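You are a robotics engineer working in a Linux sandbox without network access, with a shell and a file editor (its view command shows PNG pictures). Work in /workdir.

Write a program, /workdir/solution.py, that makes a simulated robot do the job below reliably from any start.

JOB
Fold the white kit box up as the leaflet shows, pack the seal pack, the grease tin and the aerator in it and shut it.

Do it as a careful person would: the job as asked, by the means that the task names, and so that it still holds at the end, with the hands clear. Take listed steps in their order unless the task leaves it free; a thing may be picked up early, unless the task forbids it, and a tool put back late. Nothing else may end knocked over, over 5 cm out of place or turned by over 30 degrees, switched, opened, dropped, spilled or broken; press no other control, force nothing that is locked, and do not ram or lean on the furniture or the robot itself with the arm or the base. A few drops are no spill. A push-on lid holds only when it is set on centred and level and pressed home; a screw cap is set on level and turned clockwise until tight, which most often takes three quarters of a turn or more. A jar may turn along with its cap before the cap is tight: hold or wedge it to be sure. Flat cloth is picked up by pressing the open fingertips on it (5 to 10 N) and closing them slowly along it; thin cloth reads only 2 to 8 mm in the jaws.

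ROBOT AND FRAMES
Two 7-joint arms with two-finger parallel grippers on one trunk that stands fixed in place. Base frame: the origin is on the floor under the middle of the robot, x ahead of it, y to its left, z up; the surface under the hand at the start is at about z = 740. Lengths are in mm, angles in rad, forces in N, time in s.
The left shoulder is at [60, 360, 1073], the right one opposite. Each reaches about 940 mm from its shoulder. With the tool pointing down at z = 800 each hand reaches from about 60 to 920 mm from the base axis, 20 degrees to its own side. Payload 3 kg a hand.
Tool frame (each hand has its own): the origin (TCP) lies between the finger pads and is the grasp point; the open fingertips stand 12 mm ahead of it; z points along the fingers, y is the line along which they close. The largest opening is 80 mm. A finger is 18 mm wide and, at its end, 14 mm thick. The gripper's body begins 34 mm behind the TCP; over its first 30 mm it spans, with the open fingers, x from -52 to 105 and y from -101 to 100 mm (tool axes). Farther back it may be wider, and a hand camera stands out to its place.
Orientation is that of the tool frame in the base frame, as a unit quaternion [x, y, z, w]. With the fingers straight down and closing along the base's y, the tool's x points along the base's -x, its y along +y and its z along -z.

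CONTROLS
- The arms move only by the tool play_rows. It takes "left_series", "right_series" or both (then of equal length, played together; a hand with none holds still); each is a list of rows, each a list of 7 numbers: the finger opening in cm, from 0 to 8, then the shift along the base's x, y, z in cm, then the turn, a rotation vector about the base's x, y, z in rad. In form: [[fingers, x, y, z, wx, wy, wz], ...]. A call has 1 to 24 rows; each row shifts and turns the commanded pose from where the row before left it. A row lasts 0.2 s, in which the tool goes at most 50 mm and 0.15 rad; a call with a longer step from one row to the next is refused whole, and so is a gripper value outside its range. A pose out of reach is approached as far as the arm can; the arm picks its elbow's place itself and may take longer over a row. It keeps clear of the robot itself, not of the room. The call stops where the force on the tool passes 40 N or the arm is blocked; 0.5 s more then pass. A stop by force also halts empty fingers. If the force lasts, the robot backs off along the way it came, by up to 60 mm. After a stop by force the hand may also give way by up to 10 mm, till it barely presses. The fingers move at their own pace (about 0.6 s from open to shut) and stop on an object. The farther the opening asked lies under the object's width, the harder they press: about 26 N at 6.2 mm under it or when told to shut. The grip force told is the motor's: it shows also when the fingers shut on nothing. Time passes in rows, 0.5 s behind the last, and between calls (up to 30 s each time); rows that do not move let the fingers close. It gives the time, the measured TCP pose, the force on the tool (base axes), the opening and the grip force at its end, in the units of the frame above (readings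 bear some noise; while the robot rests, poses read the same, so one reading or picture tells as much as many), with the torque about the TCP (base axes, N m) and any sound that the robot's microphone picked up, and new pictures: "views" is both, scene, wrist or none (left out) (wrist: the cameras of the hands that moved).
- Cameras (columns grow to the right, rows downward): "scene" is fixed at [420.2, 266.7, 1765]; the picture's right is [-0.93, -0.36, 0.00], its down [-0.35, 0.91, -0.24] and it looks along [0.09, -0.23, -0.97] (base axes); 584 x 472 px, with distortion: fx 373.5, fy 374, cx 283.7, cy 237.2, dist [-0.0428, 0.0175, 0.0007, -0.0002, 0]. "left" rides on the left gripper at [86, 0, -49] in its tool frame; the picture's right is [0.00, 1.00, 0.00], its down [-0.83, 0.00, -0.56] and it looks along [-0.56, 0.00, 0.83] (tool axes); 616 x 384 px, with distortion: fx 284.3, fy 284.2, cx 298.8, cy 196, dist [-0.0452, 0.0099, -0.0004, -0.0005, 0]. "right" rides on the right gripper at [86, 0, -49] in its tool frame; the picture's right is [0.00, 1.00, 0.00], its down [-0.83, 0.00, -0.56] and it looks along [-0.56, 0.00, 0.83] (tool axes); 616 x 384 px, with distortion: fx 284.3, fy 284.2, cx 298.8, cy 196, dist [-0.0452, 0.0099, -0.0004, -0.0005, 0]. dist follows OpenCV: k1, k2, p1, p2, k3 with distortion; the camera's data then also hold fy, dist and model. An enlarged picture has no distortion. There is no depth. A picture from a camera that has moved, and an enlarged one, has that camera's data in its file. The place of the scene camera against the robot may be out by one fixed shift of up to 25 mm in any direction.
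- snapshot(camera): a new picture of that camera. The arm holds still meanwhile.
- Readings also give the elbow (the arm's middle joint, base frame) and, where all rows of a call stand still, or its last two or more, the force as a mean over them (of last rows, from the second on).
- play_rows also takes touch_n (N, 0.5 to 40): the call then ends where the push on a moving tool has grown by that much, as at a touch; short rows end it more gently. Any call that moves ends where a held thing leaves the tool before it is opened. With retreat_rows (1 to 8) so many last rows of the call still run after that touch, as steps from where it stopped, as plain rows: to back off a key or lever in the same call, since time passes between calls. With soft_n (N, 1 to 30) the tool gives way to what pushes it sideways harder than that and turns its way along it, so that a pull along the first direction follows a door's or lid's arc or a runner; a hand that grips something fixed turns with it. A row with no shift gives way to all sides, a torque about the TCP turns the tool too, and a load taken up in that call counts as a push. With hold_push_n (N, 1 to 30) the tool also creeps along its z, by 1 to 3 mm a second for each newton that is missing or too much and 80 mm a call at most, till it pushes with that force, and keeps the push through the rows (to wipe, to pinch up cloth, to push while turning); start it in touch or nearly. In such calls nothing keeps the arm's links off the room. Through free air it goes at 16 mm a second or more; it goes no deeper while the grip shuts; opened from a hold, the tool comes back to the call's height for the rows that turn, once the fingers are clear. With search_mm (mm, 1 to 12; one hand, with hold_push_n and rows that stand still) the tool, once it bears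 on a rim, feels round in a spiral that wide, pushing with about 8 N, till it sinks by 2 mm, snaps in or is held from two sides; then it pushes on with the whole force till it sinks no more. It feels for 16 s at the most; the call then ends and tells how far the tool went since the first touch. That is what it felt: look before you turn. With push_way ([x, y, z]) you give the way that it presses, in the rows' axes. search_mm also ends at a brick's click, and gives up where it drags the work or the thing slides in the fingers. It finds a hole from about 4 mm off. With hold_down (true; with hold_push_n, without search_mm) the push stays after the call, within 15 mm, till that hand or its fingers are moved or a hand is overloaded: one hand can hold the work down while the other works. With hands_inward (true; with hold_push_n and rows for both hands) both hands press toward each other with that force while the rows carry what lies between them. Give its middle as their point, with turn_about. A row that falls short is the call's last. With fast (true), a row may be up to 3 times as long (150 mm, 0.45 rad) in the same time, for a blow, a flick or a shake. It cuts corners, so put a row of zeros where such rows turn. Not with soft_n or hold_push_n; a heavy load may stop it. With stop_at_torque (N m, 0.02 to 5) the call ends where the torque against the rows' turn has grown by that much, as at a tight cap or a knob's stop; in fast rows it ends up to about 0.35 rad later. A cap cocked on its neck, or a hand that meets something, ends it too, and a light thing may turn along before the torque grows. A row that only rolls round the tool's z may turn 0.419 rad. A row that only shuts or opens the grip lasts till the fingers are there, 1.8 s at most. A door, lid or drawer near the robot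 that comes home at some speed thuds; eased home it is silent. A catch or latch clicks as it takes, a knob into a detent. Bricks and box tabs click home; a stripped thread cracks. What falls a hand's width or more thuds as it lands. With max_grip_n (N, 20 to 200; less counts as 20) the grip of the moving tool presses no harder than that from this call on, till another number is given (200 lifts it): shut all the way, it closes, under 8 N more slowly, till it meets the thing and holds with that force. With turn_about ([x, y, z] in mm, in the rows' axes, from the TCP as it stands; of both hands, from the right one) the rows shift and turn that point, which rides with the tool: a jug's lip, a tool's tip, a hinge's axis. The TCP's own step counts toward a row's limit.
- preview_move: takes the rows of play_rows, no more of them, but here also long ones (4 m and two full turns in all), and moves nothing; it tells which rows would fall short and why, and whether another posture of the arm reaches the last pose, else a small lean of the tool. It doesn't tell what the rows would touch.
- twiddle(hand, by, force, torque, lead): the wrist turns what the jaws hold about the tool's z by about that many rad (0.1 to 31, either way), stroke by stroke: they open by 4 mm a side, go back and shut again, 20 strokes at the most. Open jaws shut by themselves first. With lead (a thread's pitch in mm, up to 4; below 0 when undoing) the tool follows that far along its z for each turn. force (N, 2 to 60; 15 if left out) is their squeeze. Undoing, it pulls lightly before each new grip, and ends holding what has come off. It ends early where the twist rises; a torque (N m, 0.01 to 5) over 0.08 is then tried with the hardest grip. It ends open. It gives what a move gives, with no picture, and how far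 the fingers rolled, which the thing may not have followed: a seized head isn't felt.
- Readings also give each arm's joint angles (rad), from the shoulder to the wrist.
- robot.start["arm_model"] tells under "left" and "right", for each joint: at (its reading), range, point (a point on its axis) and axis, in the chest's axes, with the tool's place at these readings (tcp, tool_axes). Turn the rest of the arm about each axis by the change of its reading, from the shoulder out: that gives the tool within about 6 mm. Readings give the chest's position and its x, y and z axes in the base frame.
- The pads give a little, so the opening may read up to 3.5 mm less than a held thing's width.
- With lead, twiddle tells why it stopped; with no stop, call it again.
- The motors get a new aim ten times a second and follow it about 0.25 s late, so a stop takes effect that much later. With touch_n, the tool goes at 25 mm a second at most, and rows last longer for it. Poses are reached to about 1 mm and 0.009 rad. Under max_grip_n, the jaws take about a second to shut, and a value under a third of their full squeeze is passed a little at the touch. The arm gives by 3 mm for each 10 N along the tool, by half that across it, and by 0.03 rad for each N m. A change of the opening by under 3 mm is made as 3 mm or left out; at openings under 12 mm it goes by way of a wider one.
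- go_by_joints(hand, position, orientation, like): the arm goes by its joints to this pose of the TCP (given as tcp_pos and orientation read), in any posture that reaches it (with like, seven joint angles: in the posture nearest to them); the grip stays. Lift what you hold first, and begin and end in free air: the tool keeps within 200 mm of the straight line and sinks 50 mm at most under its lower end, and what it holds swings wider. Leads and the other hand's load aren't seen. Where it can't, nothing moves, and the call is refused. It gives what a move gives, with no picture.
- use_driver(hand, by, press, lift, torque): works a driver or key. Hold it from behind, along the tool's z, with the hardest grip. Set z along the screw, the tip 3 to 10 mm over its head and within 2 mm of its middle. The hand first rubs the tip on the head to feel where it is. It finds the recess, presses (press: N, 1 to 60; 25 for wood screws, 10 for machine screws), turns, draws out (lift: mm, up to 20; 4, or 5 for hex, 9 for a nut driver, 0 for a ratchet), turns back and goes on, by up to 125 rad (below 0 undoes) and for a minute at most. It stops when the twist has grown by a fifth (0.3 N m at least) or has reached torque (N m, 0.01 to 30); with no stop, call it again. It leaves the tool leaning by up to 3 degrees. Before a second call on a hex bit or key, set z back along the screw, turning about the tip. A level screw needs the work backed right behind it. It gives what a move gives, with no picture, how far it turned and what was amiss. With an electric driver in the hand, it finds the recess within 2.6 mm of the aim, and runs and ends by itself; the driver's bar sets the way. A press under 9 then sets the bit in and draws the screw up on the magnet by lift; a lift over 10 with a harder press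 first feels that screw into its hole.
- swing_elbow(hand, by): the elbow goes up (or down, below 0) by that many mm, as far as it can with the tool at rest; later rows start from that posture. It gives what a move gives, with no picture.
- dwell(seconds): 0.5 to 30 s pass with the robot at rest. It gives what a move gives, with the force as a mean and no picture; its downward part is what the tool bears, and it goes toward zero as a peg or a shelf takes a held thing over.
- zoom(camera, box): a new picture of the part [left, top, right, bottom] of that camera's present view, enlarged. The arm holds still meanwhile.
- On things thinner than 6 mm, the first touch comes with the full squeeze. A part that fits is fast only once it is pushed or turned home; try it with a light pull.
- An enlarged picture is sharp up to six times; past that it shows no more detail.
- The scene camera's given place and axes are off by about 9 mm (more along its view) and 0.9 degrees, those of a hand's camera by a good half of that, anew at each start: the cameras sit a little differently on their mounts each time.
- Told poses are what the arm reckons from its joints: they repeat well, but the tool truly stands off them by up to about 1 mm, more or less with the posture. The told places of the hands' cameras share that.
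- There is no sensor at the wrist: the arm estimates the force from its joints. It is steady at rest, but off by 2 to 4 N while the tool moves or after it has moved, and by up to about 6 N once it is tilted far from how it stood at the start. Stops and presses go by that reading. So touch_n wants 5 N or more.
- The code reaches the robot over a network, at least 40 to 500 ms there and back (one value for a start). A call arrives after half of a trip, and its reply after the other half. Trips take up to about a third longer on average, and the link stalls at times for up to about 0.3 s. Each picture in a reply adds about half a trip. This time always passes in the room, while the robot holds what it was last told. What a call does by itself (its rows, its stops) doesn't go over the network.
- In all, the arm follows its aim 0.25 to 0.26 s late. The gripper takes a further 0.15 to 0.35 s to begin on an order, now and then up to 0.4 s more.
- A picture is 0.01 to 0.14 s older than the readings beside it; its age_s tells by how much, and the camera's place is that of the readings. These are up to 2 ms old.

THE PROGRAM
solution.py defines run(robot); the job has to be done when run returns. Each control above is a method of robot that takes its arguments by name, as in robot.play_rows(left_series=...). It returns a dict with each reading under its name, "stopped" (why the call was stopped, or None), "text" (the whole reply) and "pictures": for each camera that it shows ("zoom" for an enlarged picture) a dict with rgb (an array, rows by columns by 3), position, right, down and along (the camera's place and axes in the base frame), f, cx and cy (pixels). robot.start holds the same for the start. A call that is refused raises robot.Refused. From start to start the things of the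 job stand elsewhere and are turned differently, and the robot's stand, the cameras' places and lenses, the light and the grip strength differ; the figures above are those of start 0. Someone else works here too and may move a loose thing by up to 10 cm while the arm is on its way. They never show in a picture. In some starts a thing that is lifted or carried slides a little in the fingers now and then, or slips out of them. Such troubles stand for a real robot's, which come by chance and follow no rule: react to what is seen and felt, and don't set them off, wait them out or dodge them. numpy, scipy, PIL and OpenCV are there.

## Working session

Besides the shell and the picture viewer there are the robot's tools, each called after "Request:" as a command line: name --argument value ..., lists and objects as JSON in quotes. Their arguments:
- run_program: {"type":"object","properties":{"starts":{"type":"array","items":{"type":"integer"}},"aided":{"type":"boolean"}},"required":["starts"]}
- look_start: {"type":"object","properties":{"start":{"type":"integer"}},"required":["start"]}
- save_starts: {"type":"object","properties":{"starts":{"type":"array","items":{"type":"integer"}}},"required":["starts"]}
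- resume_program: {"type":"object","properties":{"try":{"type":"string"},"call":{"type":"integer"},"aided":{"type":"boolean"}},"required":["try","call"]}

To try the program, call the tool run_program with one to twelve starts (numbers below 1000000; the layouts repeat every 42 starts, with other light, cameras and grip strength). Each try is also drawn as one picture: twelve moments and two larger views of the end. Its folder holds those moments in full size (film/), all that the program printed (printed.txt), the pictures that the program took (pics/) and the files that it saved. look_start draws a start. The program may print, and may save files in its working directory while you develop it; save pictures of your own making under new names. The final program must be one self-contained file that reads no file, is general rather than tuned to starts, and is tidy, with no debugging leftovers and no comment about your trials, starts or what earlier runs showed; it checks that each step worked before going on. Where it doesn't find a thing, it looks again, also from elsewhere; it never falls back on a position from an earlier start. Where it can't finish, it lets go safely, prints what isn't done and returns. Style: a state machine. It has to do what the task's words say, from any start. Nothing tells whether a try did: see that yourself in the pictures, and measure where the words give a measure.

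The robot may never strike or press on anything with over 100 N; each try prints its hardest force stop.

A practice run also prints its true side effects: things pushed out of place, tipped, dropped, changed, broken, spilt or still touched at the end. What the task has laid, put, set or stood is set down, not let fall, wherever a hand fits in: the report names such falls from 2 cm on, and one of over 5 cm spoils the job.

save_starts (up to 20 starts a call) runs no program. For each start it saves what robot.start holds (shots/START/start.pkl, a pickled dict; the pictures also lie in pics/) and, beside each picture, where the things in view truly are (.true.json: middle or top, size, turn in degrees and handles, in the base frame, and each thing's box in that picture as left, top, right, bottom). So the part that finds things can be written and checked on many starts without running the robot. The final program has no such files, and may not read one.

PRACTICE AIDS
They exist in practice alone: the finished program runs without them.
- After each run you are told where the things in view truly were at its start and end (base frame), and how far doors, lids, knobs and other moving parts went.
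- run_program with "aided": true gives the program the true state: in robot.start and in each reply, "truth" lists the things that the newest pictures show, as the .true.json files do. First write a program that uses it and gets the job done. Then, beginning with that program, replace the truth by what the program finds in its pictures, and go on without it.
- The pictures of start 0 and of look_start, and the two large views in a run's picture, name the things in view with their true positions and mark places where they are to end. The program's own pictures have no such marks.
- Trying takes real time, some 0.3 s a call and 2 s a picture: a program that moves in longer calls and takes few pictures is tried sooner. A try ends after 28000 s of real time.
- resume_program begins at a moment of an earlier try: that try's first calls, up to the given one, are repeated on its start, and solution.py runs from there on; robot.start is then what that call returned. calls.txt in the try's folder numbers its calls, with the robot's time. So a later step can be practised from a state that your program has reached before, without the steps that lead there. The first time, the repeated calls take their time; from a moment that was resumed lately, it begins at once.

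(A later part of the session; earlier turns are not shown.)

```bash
            self.items[name] = min(sightings, key=lambda sighting: sighting[0])[1]
        return bool(sightings)

    def choose_target(self):
        """Where to fold: square to the bench, between the arms, over the bench and clear of the leaflet."""
        y = 50 * SIDE_OF[self.fore]
        x = max(self.plan.edge + 108, min(530, self.plan.depth(y - 260, y + 260) - 215))
        return Box({"x": x, "y": y, "yaw": 180 * round(self.box["yaw"] / 180)})

    # ---- making room

    def clear(self):
        """Set aside the items that lie where the blank or the hands have to go."""
        plan = self.plan
        stages = [self.box.changed({k: self.box[k] + (self.target[k] - self.box[k]) * t for k in PLACE})
                  for t in np.linspace(0, 1, 12)]
        room = plan.distance_to(plan.footprint([self.target.to_base(WORK_SPACE)] +
                                               [outline for box in stages for outline in box.outlines()]))
        for name, item in self.items.items():
            distance = np.linalg.norm(plan.points - item.place, axis=-1)
            if room.flat[distance.argmin()] > item.radius + 4:
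                continue
            hand = "left" if item.place[1] > self.box.to_base((0, 85, 0))[1] else "right"
            reach = np.linalg.norm(plan.points - vec(60, 360 * SIDE_OF[hand]), axis=-1)
            margins = [room - item.radius - 20, plan.distance_to(~plan.top) - item.radius - 35,
                       plan.distance_to(~plan.top & (plan.points[..., 0] > plan.edge + 150) &
                                        (abs(plan.points[..., 1]) < 480)) - 130, reach - 360, 730 - reach]
            margins += [np.linalg.norm(plan.points - other.place, axis=-1) - other.radius - item.radius - 45
                        for other in self.items.values() if other is not item]
            cost = distance + 50 * sum(np.maximum(-margin, 0) for margin in margins)
            place = plan.points.reshape(-1, 2)[cost.argmin()]
            self.arms.go(OTHER[hand], self.raised(OTHER[hand], 260), self.standby(OTHER[hand]))
            rotation = self.pick(name, hand)
            self.carry(hand, vec(*place, BENCH), rotation, 40)
            self.items[name] = item._replace(place=place)
            return self.clear
        return self.place

    def standby(self, hand):
        return Pose(vec(520, 380 * SIDE_OF[hand], BENCH + 290), upright(hand, 90), 80)

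    def place(self):
        """Slide the blank to its working place under both hands' fingertips."""
        arms = self.arms
        self.park(*SIDE_OF)
        self.locate()
        box, target = self.box, self.target
        off = box.origin - target.origin
        twist = target["yaw"] - box["yaw"]
        if -5 < off[0] < 9 and abs(off[1]) < 25 and abs(twist) < 2.5:
            return self.sides
        points = {self.fore: vec(0, -50, CARD), self.aft: vec(0, 240, CARD)}

        def over(height):
            return {hand: [self.pose(point + UP * height, self.stance(hand, 90), 80)] for hand, point in points.items()}

        arms.move(over(100))
        self.check_unmoved(self.aft)
        arms.move(over(14))
        arms.move(over(-2.6), step=4)
        swing = turn(UP, twist)
        goal = target.origin - unit(off) * min(6.0, np.linalg.norm(off))
        arms.move({hand: [Pose(goal + swing @ (arms.aim[hand].position - box.origin), swing @ arms.aim[hand].rotation)]
                   for hand in points}, step=8)
        self.box = box.changed({k: target[k] for k in PLACE})
        self.lift(*SIDE_OF)
        return self.place

    # ---- side walls and ears

    def hold_down(self, y, force):
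        """The aft hand pins the flat lid to the bench."""
        rotation = self.stance(self.aft, 90, 0, 24)

        def at(height):
            return self.pose((0, y, CARD + height), rotation, 80, lowest_tip(rotation))

        self.arms.go(self.aft, at(75))
        self.check_unmoved(self.fore)
        self.arms.go(self.aft, at(16))
        self.arms.go(self.aft, at(-force / 2.8), step=4)
        self.press_with(self.aft, vec(0, 0, force))

    def sides(self):
        self.park(*SIDE_OF)
        self.locate(SIDES, seeds=[dict(zip(SIDES, angles)) for angles in itertools.product((0, 25, 55, 82), repeat=2)])
        low = [side for side in (FAR, NEAR) if self.box["side", side] < 68]
        if not low:
            return self.ears
        self.hold_down(168, 28)
        for side in low:
            self.press_with(self.aft, vec(-6 * side, 0, 28))
            if self.box["side", side] > 15 or any(self.break_crease(side) for _ in range(3)):
                self.fold_over(side)
        self.park(self.fore)
        self.lift(self.aft)
        return self.sides

    def side_finger(self, side, y):
        """Poses of the fore hand by the place of its pad's tip: outward from a side's crease, and up."""
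        rotation = self.stance(self.fore, 90, 3 * side, -18)
        tip = pad_tip(rotation, self.way(-side, 0, 0), 80) + lowest_tip(rotation) - FINGERTIPS

        def at(outward, height):
            return self.pose(((SIDE_X + outward) * side, y, height), rotation, 80, tip)

        def now():
            x, _, z = self.where(self.fore, tip)
            return x * side - SIDE_X, z

        return at, now

    def break_crease(self, side):
        """Press a pad against the flat side's cut edge and lift it by friction; tell whether it came up."""
        arms, hand, push = self.arms, self.fore, 14.0
        at, now = self.side_finger(side, 78)
        arms.go(hand, *[at(SIDE_HEIGHT + 7, z) for z in ((70, 12) if now()[1] > 45 else (12,))])
        arms.settle(hand)
        idle = self.felt(hand)
        arms.go(hand, at(SIDE_HEIGHT + 4, -2.5), step=4)
        floor = now()[1]
        radius = SIDE_HEIGHT - push / 2.3 - 2
        arms.go(hand, at(radius, -3.5), step=3)
        for start, end in ((0, 10), (10, 22), (22, 48)):
            arms.go(hand, *[at(radius * cos(a) - 2 * sin(a), floor + radius * sin(a) + 2 * cos(a))
                            for a in steps(start, end, (end - start) // 4)])
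            pressure = (self.felt(hand) - idle) @ vec(side * cos(end), 0, sin(end))
            if pressure < 2.5:
                break
            radius -= np.clip((push - pressure) / 2.5, -2, 3)
        else:
            arms.wait(2)
        arms.go(hand, at(SIDE_HEIGHT + 3, now()[1] * 0.8), at(SIDE_HEIGHT + 7, 12), step=8)
        return pressure >= 2.5

    def fold_over(self, side):
        """Push a started side far past upright, so that it springs back to about upright."""
        arms, hand = self.arms, self.fore
        at, now = self.side_finger(side, 70)
        start, overlap = 19, 13.8
        arms.go(hand, *[at(SIDE_HEIGHT + 7, z) for z in ((70, 12) if now()[1] > 45 else (12,))])
        arms.settle(hand)
        arms.go(hand, at(SIDE_HEIGHT + 6, 2), step=5)
        short = SIDE_HEIGHT - overlap
        arms.go(hand, *[at(SIDE_HEIGHT * cos(a) + 1.4 * sin(a) - 2, SIDE_HEIGHT * sin(a) - overlap) if a < 90 else
                        at(short * cos(a) - 0.6 * sin(a), 1.4 + short * sin(a) + 0.6 * cos(a))
                        for a in np.linspace(start, 150, 21)])
        arms.wait(8)
        arms.go(hand, at(now()[0] + 12, SIDE_HEIGHT + 6), at(10, 72), step=10)
        arms.settle(hand)

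    def ears(self):
        self.park(*SIDE_OF)
        self.locate(SIDES)
        self.hold_down(250, 24)
        for end, side in itertools.product((-1, 1), (FAR, NEAR)):
            if ("ear", side, end) not in self.folded:
                self.twist_ear(side, end)
        self.park(self.fore)
        self.lift(self.aft)
        return self.front_wall

    def twist_ear(self, side, end):
        arms, hand = self.arms, self.fore
        ahead = self.way(0, end, 0)
        axis = np.cross(ahead, self.way(-side, 0, 0))

        def at(angle, height, gap):
            swing = turn(axis, angle)
            point = vec(SIDE_X * side, EAR_Y * end, height) + 43 * (swing @ ahead) @ self.box.axes
            return self.pose(point, swing @ self.stance(hand, 90), gap)

        arms.go(hand, at(0, 72, 40))
        arms.settle(hand)
        arms.go(hand, at(0, 30, 40), step=15)
        self.grip_card(hand, "ear")
        arms.go(hand, *[at(a, 31.5, 0) for a in steps(0, 135, 24)])
        arms.wait(8)
        self.check_grip(hand, "ear")
        arms.go(hand, *[at(a, 31.5, 0) for a in steps(135, 84, 8)])
        self.folded.add(("ear", side, end))
        self.box = self.box.changed({("ear", side, end): 80})
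        arms.set_gap(hand, 24)
        arms.go(hand, at(84, 72, 24), step=15)

    # ---- the rolled front wall

    def front_wall(self):
        arms = self.arms
        self.park(*SIDE_OF)
        self.locate(SIDES)
        clicks = arms.clicks
        self.raise_front_wall()
        self.roll_inner_wall()
        arms.set_gap(self.aft, 30)
        self.lift(*SIDE_OF)
        self.park(self.aft)
        rotation = self.stance(self.fore, 0)
        arms.go(self.fore, self.pose((0, -93, 90), rotation, 0), self.pose((0, -93, 64), rotation))
        arms.settle(self.fore)
        arms.go(self.fore, self.pose((0, -93, 45), rotation), step=4)
        self.lift(self.fore)
        if arms.clicks == clicks:
            raise Trouble("the front wall's tabs did not click home")
        self.box = self.box.changed({**LOCKED_WALL, **{name: 90 for name in SIDES},
                                     **{("ear", side, -1): 90 for side in (NEAR, FAR)}})
        return self.back_wall

    def front_finger(self, y, height, lean, gap=50.0, pad=False):
        """A pose of the fore hand by the back of its rear finger, or by the pad of its rear finger."""
        rotation = self.stance(self.fore, 0, 0, -lean)
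        tip = pad_tip(rotation, self.way(0, -1, 0), gap) if pad else back_tip(rotation, self.way(0, 1, 0), gap)
        return self.pose((-55, y, height), rotation, gap, tip)

    def raise_front_wall(self):
        """The aft hand tips the blank up by its near side, so that a finger gets below the front end."""
        arms, fore, aft, finger = self.arms, self.fore, self.aft, self.front_finger
        heel, grip = vec(0, FLAP_END, 0), vec(-SIDE_X, 45, 16)

        def tipped(angle, gap=0.0, lift=0.0):
            swing = self.tilt(0, angle)
            point = heel + (swing @ self.box.axes @ (grip - heel)) @ self.box.axes + UP * lift
            return self.pose(point, swing @ self.tilt(-2.5 * angle) @ self.stance(aft, 90, 0, 20), gap)

        arms.go(aft, tipped(0, 40, 70))
        self.check_unmoved(fore)
        arms.go(fore, finger(-215, 80, 10))
        arms.settle(aft)
        arms.go(aft, tipped(0, 40), step=15)
        self.grip_card(aft, "near side")
        arms.move({aft: [tipped(3.2)], fore: [finger(-215, 30, 10)]}, step=8)
        arms.settle(fore)
        arms.go(fore, finger(-212, 15.5, 10), step=8)
        arms.go(fore, finger(FRONT_END + 3.5, 15.5, 10), step=4)
        radius, angles = -FRONT_END - WALL_Y, steps(3.2, 0, 6)
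        span = FLAP_END + WALL_Y
        arms.move({aft: [tipped(a) for a in angles],
                   fore: [finger(FLAP_END - span * cos(a) - math.sqrt(radius ** 2 - (31.5 - span * sin(a)) ** 2) + CARD,
                                 15.5, 10) for a in angles]})
        arms.go(aft, tipped(0, 0, -3))
        arms.go(fore, *[finger(-WALL_Y - radius * cos(a) + 16 * sin(10), radius * sin(a) - 16 * cos(10), 10)
                        for a in steps(18.5, 90, 12)[:-1]], finger(-WALL_Y, 83, 10))

    def roll_inner_wall(self):
        """Roll the inner wall over the ears, then pinch both walls together while the fingers rise."""
        arms, hand, finger = self.arms, self.fore, self.front_finger
        path = []
        for angle in np.linspace(10, 150, 15):
            top = min(angle, 90) * 0.85
            y, z = (vec(-WALL_Y, 49.4) + 6.9 * vec(sin(top), cos(top)) +
                    (28 + 13 * min(1, angle / 140)) * vec(sin(angle), cos(angle)))
            lean = 10 * min(1, (150 - angle) / 50)
            if angle < 90:
                path.append(finger(y, z, lean))
            else:
                y -= 7 * (angle == 90)
                path.append(finger(y, z, lean, min(50, y + 98 + (150 - angle) / 4), pad=True))
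        for start in range(0, len(path), 3):
            arms.go(hand, *path[start:start + 3], step=3.5)
        for gap, height in ((25, 13), (21.5, 14), (18, 16), (15, 18), (12, 20), (8, 21), (0, 21)):
            width = max(gap, 9.5)
            arms.go(hand, finger(-98.5 + width, height, 0, width, pad=True)._replace(gap=gap))
            arms.wait(0.5)
        arms.shift(hand, -8 * UP, step=2)
        arms.set_gap(hand, 26)

    # ---- back wall, wings and flap

    def tray_grip(self, pitch, gap=0.0, lift=0.0):
        return self.pose(pitched(vec(-SIDE_X, 0, 26 + lift), pitch), self.stance(self.fore, 90, 0, -15 - pitch), gap)

    def hold_tray(self, free=(), seeds=()):
        """The fore hand takes the tray by its near side and keeps it until the flap is folded."""
        if self.tray_held:
            return
        self.park(*SIDE_OF)
        self.locate(free, seeds=seeds)
        self.arms.go(self.fore, self.tray_grip(0, 40, 55))
        self.check_unmoved(self.aft)
        self.arms.settle(self.fore)
        self.arms.go(self.fore, self.tray_grip(0, 40), step=15)
        self.grip_card(self.fore, "near side")
        self.tray_held = True

    def flap_grip(self, back, lid, flap, gap, x=-25.0, pitch=0.0, off=0.0, pull=0.0):
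        """The aft hand's pose on the flap when the creases stand at these angles."""
        point = vec(x, WALL_Y, CARD / 2)
        for length, angle in ((WALL_HEIGHT, back), (LID_LENGTH + pull, back + lid), (21 + off, back + lid + flap)):
            point += length * vec(0, cos(angle), sin(angle))
        return self.pose(pitched(point, pitch), self.stance(self.aft, 0, 0, 90 - pitch - back - lid - flap), gap)

    def back_wall(self):
        """Tip the tray forward to get at the flap, then pull the lid upright by it."""
        arms, fore, aft, grip = self.arms, self.fore, self.aft, self.flap_grip
        self.hold_tray()
        arms.go(aft, self.pose((0, 400, 140), self.stance(aft, 45, 0, 30), 80), grip(-3, 0, 0, 80, pitch=22, off=45))
        arms.settle(aft)
        arms.go(fore, *[self.tray_grip(pitch) for pitch in steps(0, 22, 6)])
        arms.go(aft, grip(-3, 0, 0, 80, pitch=22), step=20)
        self.grip_card(aft, "flap")
        pitches = steps(22, 0, 7)
        arms.move({fore: [self.tray_grip(pitch, 0, -4 * (pitch == 0)) for pitch in pitches],
                   aft: [grip(22 - pitch, 0, 0, 0, pitch=pitch, pull=(22 - pitch) / 8) for pitch in pitches]})
        self.box = self.box.changed({"back": 38, "lid": 22})
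        arms.go(aft, *[grip(angle, 0, 0, 0, pull=3) for angle in steps(22, 90, 12)], grip(90, 12, -10, 0, pull=3))
        arms.wait(6)
        arms.go(aft, *[grip(90 - 30 * t, 12 + 38 * t, -10, 0) for t in steps(0, 1, 6)])
        arms.wait(6)
        self.check_grip(aft, "flap")
        arms.go(aft, grip(56, 38, 0, 0))
        arms.set_gap(aft, 80)
        arms.go(aft, grip(48, 26, 0, 80), step=15)
        self.draw_back(aft, 40)
        return self.wings

    def draw_back(self, hand, distance):
        self.arms.shift(hand, -distance * self.arms.aim[hand].rotation[:, 2], step=20)

    def measure_lid(self):
        """Find how the back wall and the lid stand, now that they have sprung back."""
        free = ["back", "lid"] + [name for name in (("wing", FAR), ("wing", NEAR), "flap") if name in self.folded]
        seeds = [{"back": back, "lid": lid} for back in range(18, 66, 5) for lid in range(4, 45, 8)]
        self.hold_tray(free, seeds)
        self.arms.go(self.aft, self.pose((0, 150, 340), self.stance(self.aft, 0, 0, 10), 80))
        self.arms.settle(self.aft)
        self.locate(free, [self.aft], seeds)

    def wings(self):
        for side in (FAR, NEAR):
            if ("wing", side) not in self.folded:
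                self.measure_lid()
                self.twist_wing(side)
        return self.flap

    def twist_wing(self, side):
        arms, hand = self.arms, self.aft
        back, slope = self.box["back"], self.box["back"] + self.box["lid"]
        along, inward = vec(0, cos(slope), sin(slope)), vec(0, -sin(slope), cos(slope))
        hinge = vec(WING_X * side, WALL_Y + WALL_HEIGHT * cos(back), CARD / 2 + WALL_HEIGHT * sin(back))

        def at(angle, gap, off=0.0):
            across = vec(side, 0, 0) * cos(angle) + inward * sin(angle)
            z, x = -along * cos(15) - across * sin(15), along * sin(15) - across * cos(15)
            return self.pose(hinge + 150 * along + 25 * across - off * z, tool_axes(self.way(*z), self.way(*x)), gap)

        arms.go(hand, self.pose(hinge * vec(0, 1, 1) + 250 * along, self.stance(hand, 60, 0, 12), 80), at(0, 80, 95))
        arms.settle(hand)
        arms.go(hand, at(0, 80), step=20)
        self.grip_card(hand, "wing")
        arms.go(hand, *[at(angle, 0) for angle in steps(0, 104, 18)])
        arms.wait(8)
        self.check_grip(hand, "wing")
        arms.go(hand, *[at(angle, 0) for angle in steps(104, 62, 7)])
        self.folded.add(("wing", side))
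        self.box = self.box.changed({("wing", side): 60})
        arms.set_gap(hand, 24)
        self.draw_back(hand, 95)

    def flap(self):
        arms, hand = self.arms, self.aft
        self.measure_lid()
        back, lid = self.box["back"], self.box["lid"]
        ease = max(0.0, back + lid - 58) / 2

        def at(eased, angle, gap, off=0.0):
            return self.flap_grip(back - ease * eased, lid - ease * eased, angle, gap, x=40, off=off)

        arms.go(hand, at(0, 0, 80, 45))
        arms.settle(hand)
        arms.go(hand, at(0, 0, 80), step=20)
        self.grip_card(hand, "flap")
        arms.go(hand, *[at(t, 95 * t, 0) for t in steps(0, 1, 18)])
        arms.wait(8)
        self.check_grip(hand, "flap")
        arms.go(hand, *[at(1 - t, 95 - 40 * t, 0) for t in steps(0, 1, 5)])
        self.folded.add("flap")
        self.box = self.box.changed({"flap": 55})
        arms.set_gap(hand, 30)
        self.draw_back(hand, 70)
        self.park(hand)
        arms.set_gap(self.fore, 30)
        self.tray_held = False
        self.lift(self.fore)
        return self.pack

    # ---- the items

    def grasp_rotation(self, item, hand):
        """The way to hold the hand that keeps it clearest of the other things."""
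        if item.heading is None:
            spins = np.arange(-30, 181, 15.0)
        else:
            spin = (180 - item.heading) * SIDE_OF[hand] % 180
            spins = [s for s in (spin - 180, spin, spin + 180) if -50 <= s <= 200]
        rims = np.vstack([RIMS[name][1] @ matrix.T + shift for name, (matrix, shift) in self.box.placements().items()])
        tall = self.plan.points[~self.plan.top & (self.plan.points[..., 0] > self.plan.edge + 150) &
                                (abs(self.plan.points[..., 1]) < 480)][::3]
        others = [other for other in self.items.values() if other.name != item.name]
        half = ITEMS[item.name].width / 2 + 12 + FINGER / 2

        def clearance(spin):
            x, y = upright(hand, spin)[:2, :2].T
            fingers = item.place + np.outer((-half, half), y)
            body = item.place + np.array([y * k for k in range(-90, 91, 30)] + [x * 90, x * 50, -x * 35])
            gaps = [np.linalg.norm(fingers - other.place, axis=1).min() - other.radius - 12 for other in others]
            for points, obstacles, size in ((fingers, rims[rims[:, 2] > BENCH + 6, :2], 12),
                                            (body, rims[rims[:, 2] > BENCH + 54, :2], 25), (body, tall, 10)):
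                if len(obstacles):
                    gaps.append(np.linalg.norm(points[:, None] - obstacles, axis=-1).min() - size)
            return min(gaps + [25]) - abs(spin - 70) / 50

        return upright(hand, max(spins, key=clearance))

    def sight(self, name, hand):
        """Measure an item with this hand's camera; tell how far it lies from where it was thought to be."""
        known = self.items[name]
        found = find_items(self.arms.view(hand), name, known.place, (170, 170))
        if not found:
            return None
        self.items[name] = min(found, key=lambda item: np.linalg.norm(item.place - known.place))
        return np.linalg.norm(self.items[name].place - known.place)

    def search(self, name):
        """Look for a lost item from several places."""
        for x, y, z, spin, lean in SURVEY_POSES:
            self.arms.move({hand: [self.raised(hand, 300), Pose(vec(x, y * side, z), upright(hand, spin, lean), 80)]
                            for hand, side in SIDE_OF.items()})
            if self.spot(name, [self.arms.view(hand) for hand in SIDE_OF]):
                return
        raise Trouble(f"the {name} was not found")

    def pick(self, name, hand):
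        """Take an item by its upper half; return the hand's rotation."""
        arms, width = self.arms, ITEMS[name].width

        def over(height, gap=None):
            return Pose(vec(*self.items[name].place, BENCH + height) - rotation @ FINGERTIPS, rotation, gap)

        travel = 260 if self.box["back"] else 130
        rotation = self.grasp_rotation(self.items[name], hand)
        arms.go(hand, self.raised(hand, travel), over(travel, 80))
        for height in (130, 130, 60, 60, 60):
            rotation = self.grasp_rotation(self.items[name], hand)
            arms.go(hand, over(height))
            moved = self.sight(name, hand)
            if moved is None:
                self.search(name)
                raise Trouble(f"the {name} was not where it had been")
            if moved > 25:
                raise Trouble(f"the {name} has been moved")
            if height < 100 and moved < 4:
                break
        arms.settle(hand)
        rotation = self.grasp_rotation(self.items[name], hand)
        arms.go(hand, over(34, width + 24), step=15)
        if arms.touch(hand, over(8.5), 12):
            raise Trouble(f"a finger came down on something by the {name}")
        arms.set_gap(hand, 0, max_grip_n=20)
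        if abs(arms.gap(hand) - width + 1) > 4:
            raise Trouble(f"the {name} is not between the fingers")
        self.carried = name, hand
        return rotation

    def carry(self, hand, place, rotation, height):
        """Carry the held item at this height, set it down at a place in the base frame and let go."""
        arms, (name, _) = self.arms, self.carried

        def over(lift):
            return Pose(place + UP * (8.5 + lift) - rotation @ FINGERTIPS, rotation)

        arms.go(hand, self.raised(hand, 0), self.raised(hand, height + 8.5 + TIP), over(height), over(min(height, 60)),
                step=25)
        arms.settle(hand)
        arms.go(hand, over(min(height, 16)), step=12)
        arms.touch(hand, over(-2), 6)
        arms.set_gap(hand, ITEMS[name].width + 12)
        self.carried = None
        arms.go(hand, over(90), step=25, max_grip_n=200)

    def pack(self):
        self.park(*SIDE_OF)
        self.locate(("back", "lid"))
        name = next((name for name in ITEMS if name not in self.packed), None)
        if name is None:
            return self.tuck_wings
        kind = ITEMS[name]
        hand = self.fore if self.box.to_box(vec(*self.items[name].place, 0))[1] < 60 else self.aft
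        self.pick(name, hand)
        slot = self.box.to_base((*kind.slot, CARD))
        self.carry(hand, slot, self.stance(hand, 90), 70 if hand == self.fore else 250)
        self.items[name] = self.items[name]._replace(place=slot[:2])
        self.arms.go(hand, self.pose((*kind.slot, 130), self.stance(hand, 90), 80))
        moved = self.sight(name, hand)
        if moved is None or moved > 20:
            raise Trouble(f"the {name} is not in its place in the box")
        self.packed.append(name)
        return self.pack

    # ---- shutting

    def tuck_wings(self):
        """Bring the lid over, squeeze its wings in from both sides and lower them between the side walls."""
        arms, fore, aft = self.arms, self.fore, self.aft
        along, wide, shut = 125, 63, 21

        def lid_finger(point, lean=45.0):
            rotation = self.stance(aft, 90, 15, lean)
            return self.pose(point, rotation, 80, pad_tip(rotation, self.way(1, 0, 0), 80))

        def wing_finger(opening, x):
            rotation = self.stance(fore, 90, -20, 30)
            return self.pose(lid_point(opening, -x, along + 10, -16), rotation, 80,
                             back_tip(rotation, self.way(1, 0, 0), 80))

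        def wall_finger(height):
            rotation = self.stance(fore, 90, 0, -30)
            return self.pose((0, -93, height), rotation, 0, lowest_tip(rotation))

        self.park(*SIDE_OF)
        self.locate(("back", "lid"))
        arms.go(aft, lid_finger((48, 310, 280), 20), lid_finger((48, 300, 150)), lid_finger((48, 255, 115)))
        arms.go(fore, wall_finger(130))
        self.check_unmoved(fore)
        arms.go(fore, wall_finger(66))
        arms.settle(*SIDE_OF)
        arms.go(fore, wall_finger(47), step=4)
        arms.go(aft, *map(lid_finger, [(48, 185, 125), (48, 140, 150), lid_point(90, 48, 112, 1.4),
                                       lid_point(75, 48, 118, 1.4), lid_point(wide, 48, along, 1.4)]), step=10)
        arms.go(fore, self.raised(fore, 0), self.pose((-60, -150, 130), self.stance(fore, 90, 0, -10), 80),
                self.pose((-190, -60, 170), self.stance(fore, 90, -10)), wing_finger(wide, 125))
        arms.settle(*SIDE_OF)
        idle = self.felt(fore)
        arms.move({aft: [lid_finger(lid_point(wide, 3.5, along, 1.4))], fore: [wing_finger(wide, 81)]}, step=4)
        for openings in np.split(steps(wide, shut, 18), 3):
            if abs(self.felt(fore) - idle)[0] > 22:
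                raise Trouble("the wings do not go in between the side walls")
            arms.move({aft: [lid_finger(lid_point(a, 3.5, along, 1.4), min(45, a)) for a in openings],
                       fore: [wing_finger(a, 81) for a in openings]})
        arms.move({aft: [lid_finger(lid_point(shut, 30, along, 1.4), shut)], fore: [wing_finger(shut, 115)]}, step=8)
        self.box = self.box.changed({"back": 87, "lid": 93 - shut, ("wing", NEAR): 88, ("wing", FAR): 88})
        return self.tuck_flap

    def tuck_flap(self):
        """With the aft hand as a stop behind the box, bend the flap under and press the lid home."""
        arms, fore, aft = self.arms, self.fore, self.aft
        ajar, caught = 21, 10.5

        def stop(y, height):
            rotation = self.stance(aft, 90, 0, 12)
            return self.pose((0, y, height), rotation, 0, vec(-9, 0, TIP))

        def astride(opening, along, gap, above=1.4):
            rotation = self.stance(fore, 0, 0, opening - 20)
            return self.pose(lid_point(opening, 0, along, above), rotation, gap,
                             pad_tip(rotation, self.way(0, -1, 0), gap))

        self.park(*SIDE_OF)
        self.locate(("back", "lid", "flap"), seeds=[{"lid": lid} for lid in range(40, 80, 4)])
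        arms.move({aft: [stop(130, 150), stop(125, 40)],
                   fore: [self.pose((0, -120, 270), self.stance(fore, 0), 80), astride(ajar, 150, 80, 70)]})
        arms.settle(*SIDE_OF)
        arms.move({aft: [stop(97, 40)], fore: [astride(ajar, 150, 80)]}, step=8)
        arms.go(fore, *[astride(ajar, 150 - 22 * t, 80 - 30 * t) for t in steps(0, 1, 10)])
        arms.go(fore, *[astride(a, 128, 50) for a in steps(ajar, caught, 7)])
        arms.go(fore, astride(caught, 160, 50), step=8)
        arms.go(fore, *[astride(a, 160, 50) for a in steps(caught, -1.2, 7)])
        arms.wait(5)
        arms.shift(fore, 60 * UP, step=10)
        arms.go(aft, stop(125, 40), step=10)
        self.box = self.box.changed({"back": 88, "lid": 92, "flap": 88})
        return self.inspect

    def inspect(self):
        self.park(*SIDE_OF)
        self.locate(("back", "lid"), seeds=[{"lid": lid} for lid in range(60, 96, 4)])
        if self.box["back"] + self.box["lid"] < 175:
            raise Trouble("the lid does not stay shut")
        return None

    # ---- when a step fails

    def let_go(self):
        """Set down what is carried, open the hands and take them up and away from the work."""
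        arms = self.arms
        if self.carried:
            name, hand = self.carried
            self.carried = None
            if arms.gap(hand) > ITEMS[name].width / 2:
                arms.touch(hand, Pose(vec(*arms.aim[hand].position[:2], BENCH + 6 + TIP)), 6)
                self.items[name] = self.items[name]._replace(place=arms.position(hand)[:2])
        self.tray_held = False
        arms.move({hand: [Pose(gap=max(arms.aim[hand].gap, min(80, arms.gap(hand) + 22)))] for hand in SIDE_OF},
                  max_grip_n=200)
        for hand in sorted(SIDE_OF, key=lambda hand: -arms.position(hand)[2]):
            if arms.position(hand)[2] < BENCH + 250:
                self.draw_back(hand, 50)
                arms.go(hand, self.raised(hand, 270))
            arms.go(hand, self.standby(hand))


LEFT_TO_DO = ("survey", "clear", "place", "sides", "ears", "front_wall", "back_wall", "wings", "flap", "pack",
              "tuck_wings", "tuck_flap", "inspect")


def run(robot):
    job = Job(robot)
    state, visits, failures = job.survey, {}, {}
    while state:
        name = state.__name__
        visits[name] = visits.get(name, 0) + 1
        if visits[name] > 9 or failures.get(name, 0) > 0:
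            print("Not done:", ", ".join(LEFT_TO_DO[LEFT_TO_DO.index(name):]))
            return
        try:
            state = state()
        except Trouble as trouble:
            print(f"{name}: {trouble}")
            failures[name] = failures.get(name, 0) + 1
            try:
                job.let_go()
            except Trouble as second:
                print(f"while letting go: {second}")
    print("The box is folded, packed and shut.")
E
cat > z_dev.py <<'E'

# ======================= development wrappers
import inspect as _ins, time as _time
np.set_printoptions(precision=1,suppress=True,linewidth=200)
_log=open('log.txt','w'); _T={}; _J=[]
def _w(*a): _log.write(' '.join(str(x) for x in a)+'\n'); _log.flush()
print=lambda *a: _w('##',*a)
_SHORT={'back wall':'bw','lid':'lid','right back ear':'rbe','right lid wing':'rw','left back ear':'lbe','left lid wing':'lw','lid flap':'flap','right side':'rs','left side':'ls','right front ear':'rfe','left front ear':'lfe','inner wall':'iw','front wall':'fw','wall top':'wt'}
_call=Arms.call; _last={}
def _call2(s,control,**k):
    try: r=_call(s,control,**k)
    except Trouble as e: _w('REFUSED',e); raise
    s.n=getattr(s,'n',0)+1
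    fs=[f for f in _ins.stack(0)[1:] if 'self' in f.frame.f_locals and isinstance(f.frame.f_locals['self'],Job) and f.function[0]!='_']
    tag='<'.join(f.function for f in fs[:2])+(f':{fs[0].lineno}' if fs else '')
    for t in r.get('truth') or []: _T[t['name']]=t
    ch=''
    for n,t in _T.items():
        if 'now' in t and n[14:] in _SHORT:
            if abs(t['now']-_last.get(n,0))>=1.5: ch+=f" {_SHORT[n[14:]]}={t['now']:.0f}"; _last[n]=t['now']
        elif n in ITEMS or n=='white kit box':
            v=vec(*t['centre'],t['tilt']/3)
            if n not in _last or np.abs(v-_last[n]).max()>2.5: ch+=f" {n.split()[-1]}@{v[0]:.0f},{v[1]:.0f},{v[2]:.0f}/{t['yaw']:.0f}/{t['tilt']}"; _last[n]=v
    j=_J[0]; B=j.box.axes if j.box else np.eye(3); hs=(j.fore,j.aft) if j.box else ('left','right')
    o=' '.join('%s[%.0f %.0f %.0f]g%.1f'%(c,*(s.force(h)@B),s.gap(h)) for c,h in zip('FA',hs))
    x=''.join(' !'+l[:260] for l in r['text'].split('\n') if 'out of reach' in l or l.startswith('heard'))
    if control!='snapshot' or ch: _w(s.n,tag,o,ch,('STOP '+r['stopped'][:150]) if r.get('stopped') else '',x)
    return r
Arms.call=_call2
_init=Job.__init__
def _init2(s,robot): _J[:]=[s]; _init(s,robot)
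Job.__init__=_init2
def _err(box):
    t=_T.get('white kit box')
    if not t: return ''
    return 'err '+str(box.to_box(vec(*t['centre']))[:2])+' %.1f'%((t['yaw']-box['yaw']+180)%360-180)
def _short(box): return ' '.join(f"{k if isinstance(k,str) else k[0]+''.join('-+'[i>0] for i in k[1:])}={v:.1f}" for k,v in box.values.items() if k not in LOCKED_WALL and k[0]!='ear')
_loc=Job.locate
def _loc2(s,*a,**k):
    v=_loc(s,*a,**k); _w('= LOCATE',_short(s.box),'sup %d %.2f'%support(v,s.box),_err(s.box)); _save(s); return v
Job.locate=_loc2
_ct=Job.choose_target
def _ct2(s):
    t=_ct(s); _w('= SURVEY',_short(s.box),_err(s.box),'edge',s.plan.edge,'depth',s.plan.depth(t['y']-260,t['y']+260),'target',t['x'],{h[0]:m*vec(1,1,1,57,57,57) for h,m in s.arms.mounts.items()},[(i.place,i.heading and round(i.heading)) for i in s.items.values()]); return t
Job.choose_target=_ct2
_si=Job.sight
def _si2(s,name,hand):
    m=_si(s,name,hand); t=_T.get(name); i=s.items[name]
    _w('= SIGHT',name,m and round(m,1),i.place,*(['err',i.place-t['centre'][:2],i.heading and round((i.heading-t['yaw']+90)%180-90,1)] if t else [])); return m
Job.sight=_si2
import pickle as _pk
_saved={}
def _save(s):
    _saved[getattr(s.arms,'n',0)]=dict(box=s.box.values,mounts={h:m.copy() for h,m in s.arms.mounts.items()},items={n:tuple(i) for n,i in s.items.items()},packed=list(s.packed),folded=set(s.folded),tray_held=s.tray_held,target=s.target and s.target.values,edge=s.plan and s.plan.edge)
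    _pk.dump(_saved,open('states.pkl','wb'))
E
cat > mk.sh <<'E'
#!/bin/bash
cd /workdir/src; cat a_head.py b_box.py c_see.py d_arms.py e_job.py "$@" > ../solution.py; python3 -m py_compile ../solution.py
E
chmod +x mk.sh; ./mk.sh; wc -l ../solution.py
cat > dry.py <<'E'
import sys,pickle,numpy as np,os,inspect
from scipy.spatial.transform import Rotation as Rot
sys.path.insert(0,'/workdir/dev'); os.chdir('/tmp')
from kin import Arm
exec(compile(''.join(open('/workdir/src/'+f).read() for f in('a_head.py','b_box.py','c_see.py','d_arms.py','e_job.py')),'sol','exec'))
SPH=vec(*[(0,y,z,27) for y in(-75,-50,-25,0,25,50,75) for z in(-60,-84)],(-40,0,-60,24),(86,0,-64,24),(55,0,-75,18),(0,0,-125,48),(0,0,-170,48),(0,0,-215,50),(0,0,-5,18))
def hull(arm,p,R):
    pts=p+SPH[:,:3]@R.T; w=p-R[:,2]*207; j=arm.P[4]; el=arm.P[3]
    a=[(w+j)/2]+[j+(el-j)*k for k in(0,.12,.24,.36,.5,.75,1)]
    return np.vstack([pts,a]),np.r_[SPH[:,3],[55]*len(a)]
class Fake:
    class Refused(Exception): pass
    def __init__(s):
        s.start=pickle.load(open('/workdir/shots/24/start.pkl','rb')); s.st=dict(s.start); s.st['text']=''; s.st['heard']='click'; s.n=0; s.arm={h:Arm(s.start,h) for h in SIDE_OF}; s.out={}
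    def play_rows(s,left_series=None,right_series=None,**k):
        s.n+=1; fs=[f for f in inspect.stack(0)[1:] if isinstance(f.frame.f_locals.get('self'),Job) and f.function not in('park','lift','draw_back')]; tag=f'{fs[0].function}:{fs[0].lineno}' if fs else 'x'
        o=s.out.setdefault(tag,[1e9,None,0,9,''])
        for i in range(len(left_series or right_series)):
            hs=[]
            for h,r in(('left',left_series),('right',right_series)):
                if r:
                    r=np.array(r[i]); assert np.linalg.norm(r[1:4])<=5.001 and np.linalg.norm(r[4:])<=0.1501 and 0<=r[0]<=8,(tag,r)
                    s.st[h+'_tcp_pos']=list(np.array(s.st[h+'_tcp_pos'])+10*r[1:4]); s.st[h+'_finger_gap']=max(r[0]*10,s.w)
                    s.st[h+'_orientation']=list((Rot.from_rotvec(r[4:])*Rot.from_quat(s.st[h+'_orientation'])).as_quat())
                p,R=np.array(s.st[h+'_tcp_pos']),Rot.from_quat(s.st[h+'_orientation']).as_matrix()
                if r is not None or not hasattr(s.arm[h],'P'):
                    e,m,j=s.arm[h].track(p,R,6); o[2]=max(o[2],e)
                    if m<o[3]: o[3]=m; o[4]=f'{h[0]}{j}'
                hs.append(hull(s.arm[h],p,R))
            D=np.linalg.norm(hs[0][0][:,None]-hs[1][0][None],axis=2)-hs[0][1][:,None]-hs[1][1][None]
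            if D.min()<o[0]: o[0]=D.min(); o[1]=tuple(int(x) for x in np.unravel_index(D.argmin(),D.shape))
        return dict(s.st)
    def dwell(s,**k): return dict(s.st)
    w=2.5
Job.locate=Job.check_unmoved=lambda *a,**k:None
Arms.view=lambda *a:None
Job.sight=lambda *a:0
LIM=float(sys.argv[1])
for at in [tuple(map(float,a.split(','))) for a in sys.argv[2:]]:
    f=Fake(); j=Job(f); j.box=Box(dict(zip(PLACE,at))); sg=SIDE_OF[j.fore]
    class P: points=np.array([[[2000.,0]]]); top=np.zeros((1,1),bool); edge=0
    j.plan=P; j.items={n:Item(n,vec(*p),h,30) for n,p,h in(('seal pack',(560,450),30),('grease tin',(700,450),None),('aerator',(600,-450),None))}
    for x,y,z,spin,lean in SURVEY_POSES: j.arms.move({hand:[Pose(vec(x,y*side,z),upright(hand,spin,lean),80)] for hand,side in SIDE_OF.items()})
    j.calibration_views(); bc=Job.break_crease; j.break_crease=lambda side: bc(j,side) or True
    for st in(j.sides,j.ears,j.front_wall,j.back_wall,j.wings,j.flap): st()
    for n in ITEMS: f.w=ITEMS[n].width; j.pack()
    f.w=2.5
    for st in(j.tuck_wings,j.tuck_flap,j.inspect): st()
    print(at,'calls',f.n,'; '.join(f'{t}'+(f' clear {o[0]:.0f}{o[1]}' if o[0]<LIM else '')+(f' ERR {o[2]:.0f}' if o[2]>3 else '')+(f' {o[4]} {o[3]:.2f}' if o[3]<0.05 else '') for t,o in f.out.items() if o[0]<LIM or o[2]>3 or o[3]<0.05),flush=True)
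E
(python3 dry.py 15 480,50,180 530,50,180 600,50,180 660,50,180 > /tmp/d1 2>&1 &  python3 dry.py 15 530,-50,0 530,100,180 600,100,180 660,100,180 >/tmp/d2 2>&1; wait); cat /tmp/d1 /tmp/d2
```

```text
1367 ../solution.py
(480.0, 50.0, 180.0) calls 213 roll_inner_wall:1003 clear 4(0, 14); roll_inner_wall:1006 clear 6(0, 14); roll_inner_wall:1008 clear 12(0, 14); roll_inner_wall:1009 clear 13(0, 14); front_wall:939 clear 13(0, 14); front_wall:940 clear 13(0, 14); front_wall:941 clear 12(1, 14); back_wall:1051 clear 12(19, 12); twist_wing:1090 ERR 91 r4 0.00; twist_wing:1092 ERR 14 r2 0.00; flap:1116 r1 0.00; carry:1215 r1 0.00; carry:1218 r1 0.00; carry:1219 r1 0.00; carry:1220 r1 0.00; carry:1222 r1 0.01; pack:1236 r1 0.05; tuck_wings:1273 l1 0.00; tuck_wings:1277 l1 0.01
(530.0, 50.0, 180.0) calls 213 roll_inner_wall:1003 clear 4(0, 14); roll_inner_wall:1006 clear 6(0, 14); roll_inner_wall:1008 clear 12(0, 14); roll_inner_wall:1009 clear 13(0, 14); front_wall:939 clear 13(0, 14); front_wall:940 clear 13(0, 14); front_wall:941 clear 12(1, 14); back_wall:1051 clear 12(19, 12); twist_wing:1090 r4 0.00; twist_wing:1092 r4 0.01
(600.0, 50.0, 180.0) calls 213 roll_inner_wall:1003 clear 4(0, 14); roll_inner_wall:1006 clear 6(0, 14); roll_inner_wall:1008 clear 12(0, 14); roll_inner_wall:1009 clear 13(0, 14); front_wall:939 clear 13(0, 14); front_wall:940 clear 13(0, 14); front_wall:941 clear 12(1, 14); back_wall:1051 clear 12(19, 12); twist_wing:1092 r7 0.00
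(660.0, 50.0, 180.0) calls 213 twist_ear:917 ERR 21; twist_ear:919 ERR 24; grip_card:654 ERR 24; twist_ear:921 ERR 21; roll_inner_wall:1003 clear 4(0, 14); roll_inner_wall:1006 clear 6(0, 14); roll_inner_wall:1008 clear 12(0, 14); roll_inner_wall:1009 clear 13(0, 14); front_wall:939 clear 13(0, 14); front_wall:940 clear 13(0, 14); front_wall:941 clear 12(1, 14); back_wall:1051 clear 12(19, 12); twist_wing:1090 r7 0.04; twist_wing:1092 r7 0.00; flap:1116 ERR 236 r1 0.00; flap:1119 ERR 233 r1 0.00; flap:1123 r1 0.05; flap:1124 r1 0.04; carry:1215 ERR 172 r1 0.00; carry:1218 ERR 164 r1 0.00; carry:1219 ERR 44 r1 0.00; carry:1220 ERR 44 r1 0.00; carry:1222 ERR 150 r1 0.00; pack:1236 ERR 159 r1 0.00; tuck_wings:1263 ERR 171 r1 0.00; tuck_wings:1271 r1 0.00; tuck_wings:1277 r1 0.02; tuck_wings:1281 ERR 160 r1 0.00; tuck_wings:1283 ERR 256 r1 0.00; tuck_flap:1301 ERR 298 r1 0.00
(530.0, -50.0, 0.0) calls 214 roll_inner_wall:1003 clear 4(14, 12); roll_inner_wall:1006 clear 6(14, 12); roll_inner_wall:1008 clear 12(14, 12); roll_inner_wall:1009 clear 13(14, 12); front_wall:939 clear 13(14, 12); front_wall:940 clear 13(14, 12); front_wall:941 clear 12(14, 13); back_wall:1051 clear 12(0, 19); twist_wing:1090 l4 0.00; twist_wing:1092 l4 0.01
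(530.0, 100.0, 180.0) calls 213 roll_inner_wall:1003 clear 4(0, 14); roll_inner_wall:1006 clear 6(0, 14); roll_inner_wall:1008 clear 12(0, 14); roll_inner_wall:1009 clear 13(0, 14); front_wall:939 clear 13(0, 14); front_wall:940 clear 13(0, 14); front_wall:941 clear 12(1, 14); back_wall:1051 clear 12(19, 12); twist_wing:1090 r4 0.03; twist_wing:1092 r4 0.04
(600.0, 100.0, 180.0) calls 213 roll_inner_wall:1003 clear 4(0, 14); roll_inner_wall:1006 clear 6(0, 14); roll_inner_wall:1008 clear 12(0, 14); roll_inner_wall:1009 clear 13(0, 14); front_wall:939 clear 13(0, 14); front_wall:940 clear 13(0, 14); front_wall:941 clear 12(1, 14); back_wall:1051 clear 12(19, 12); twist_wing:1092 r7 0.00
(660.0, 100.0, 180.0) calls 213 roll_inner_wall:1003 clear 4(0, 14); roll_inner_wall:1006 clear 6(0, 14); roll_inner_wall:1008 clear 12(0, 14); roll_inner_wall:1009 clear 13(0, 14); front_wall:939 clear 13(0, 14); front_wall:940 clear 13(0, 14); front_wall:941 clear 12(1, 14); back_wall:1051 clear 12(19, 12); twist_wing:1090 ERR 4; twist_wing:1092 r7 0.00; tuck_wings:1281 ERR 7; tuck_wings:1283 ERR 35; tuck_flap:1301 ERR 49
```

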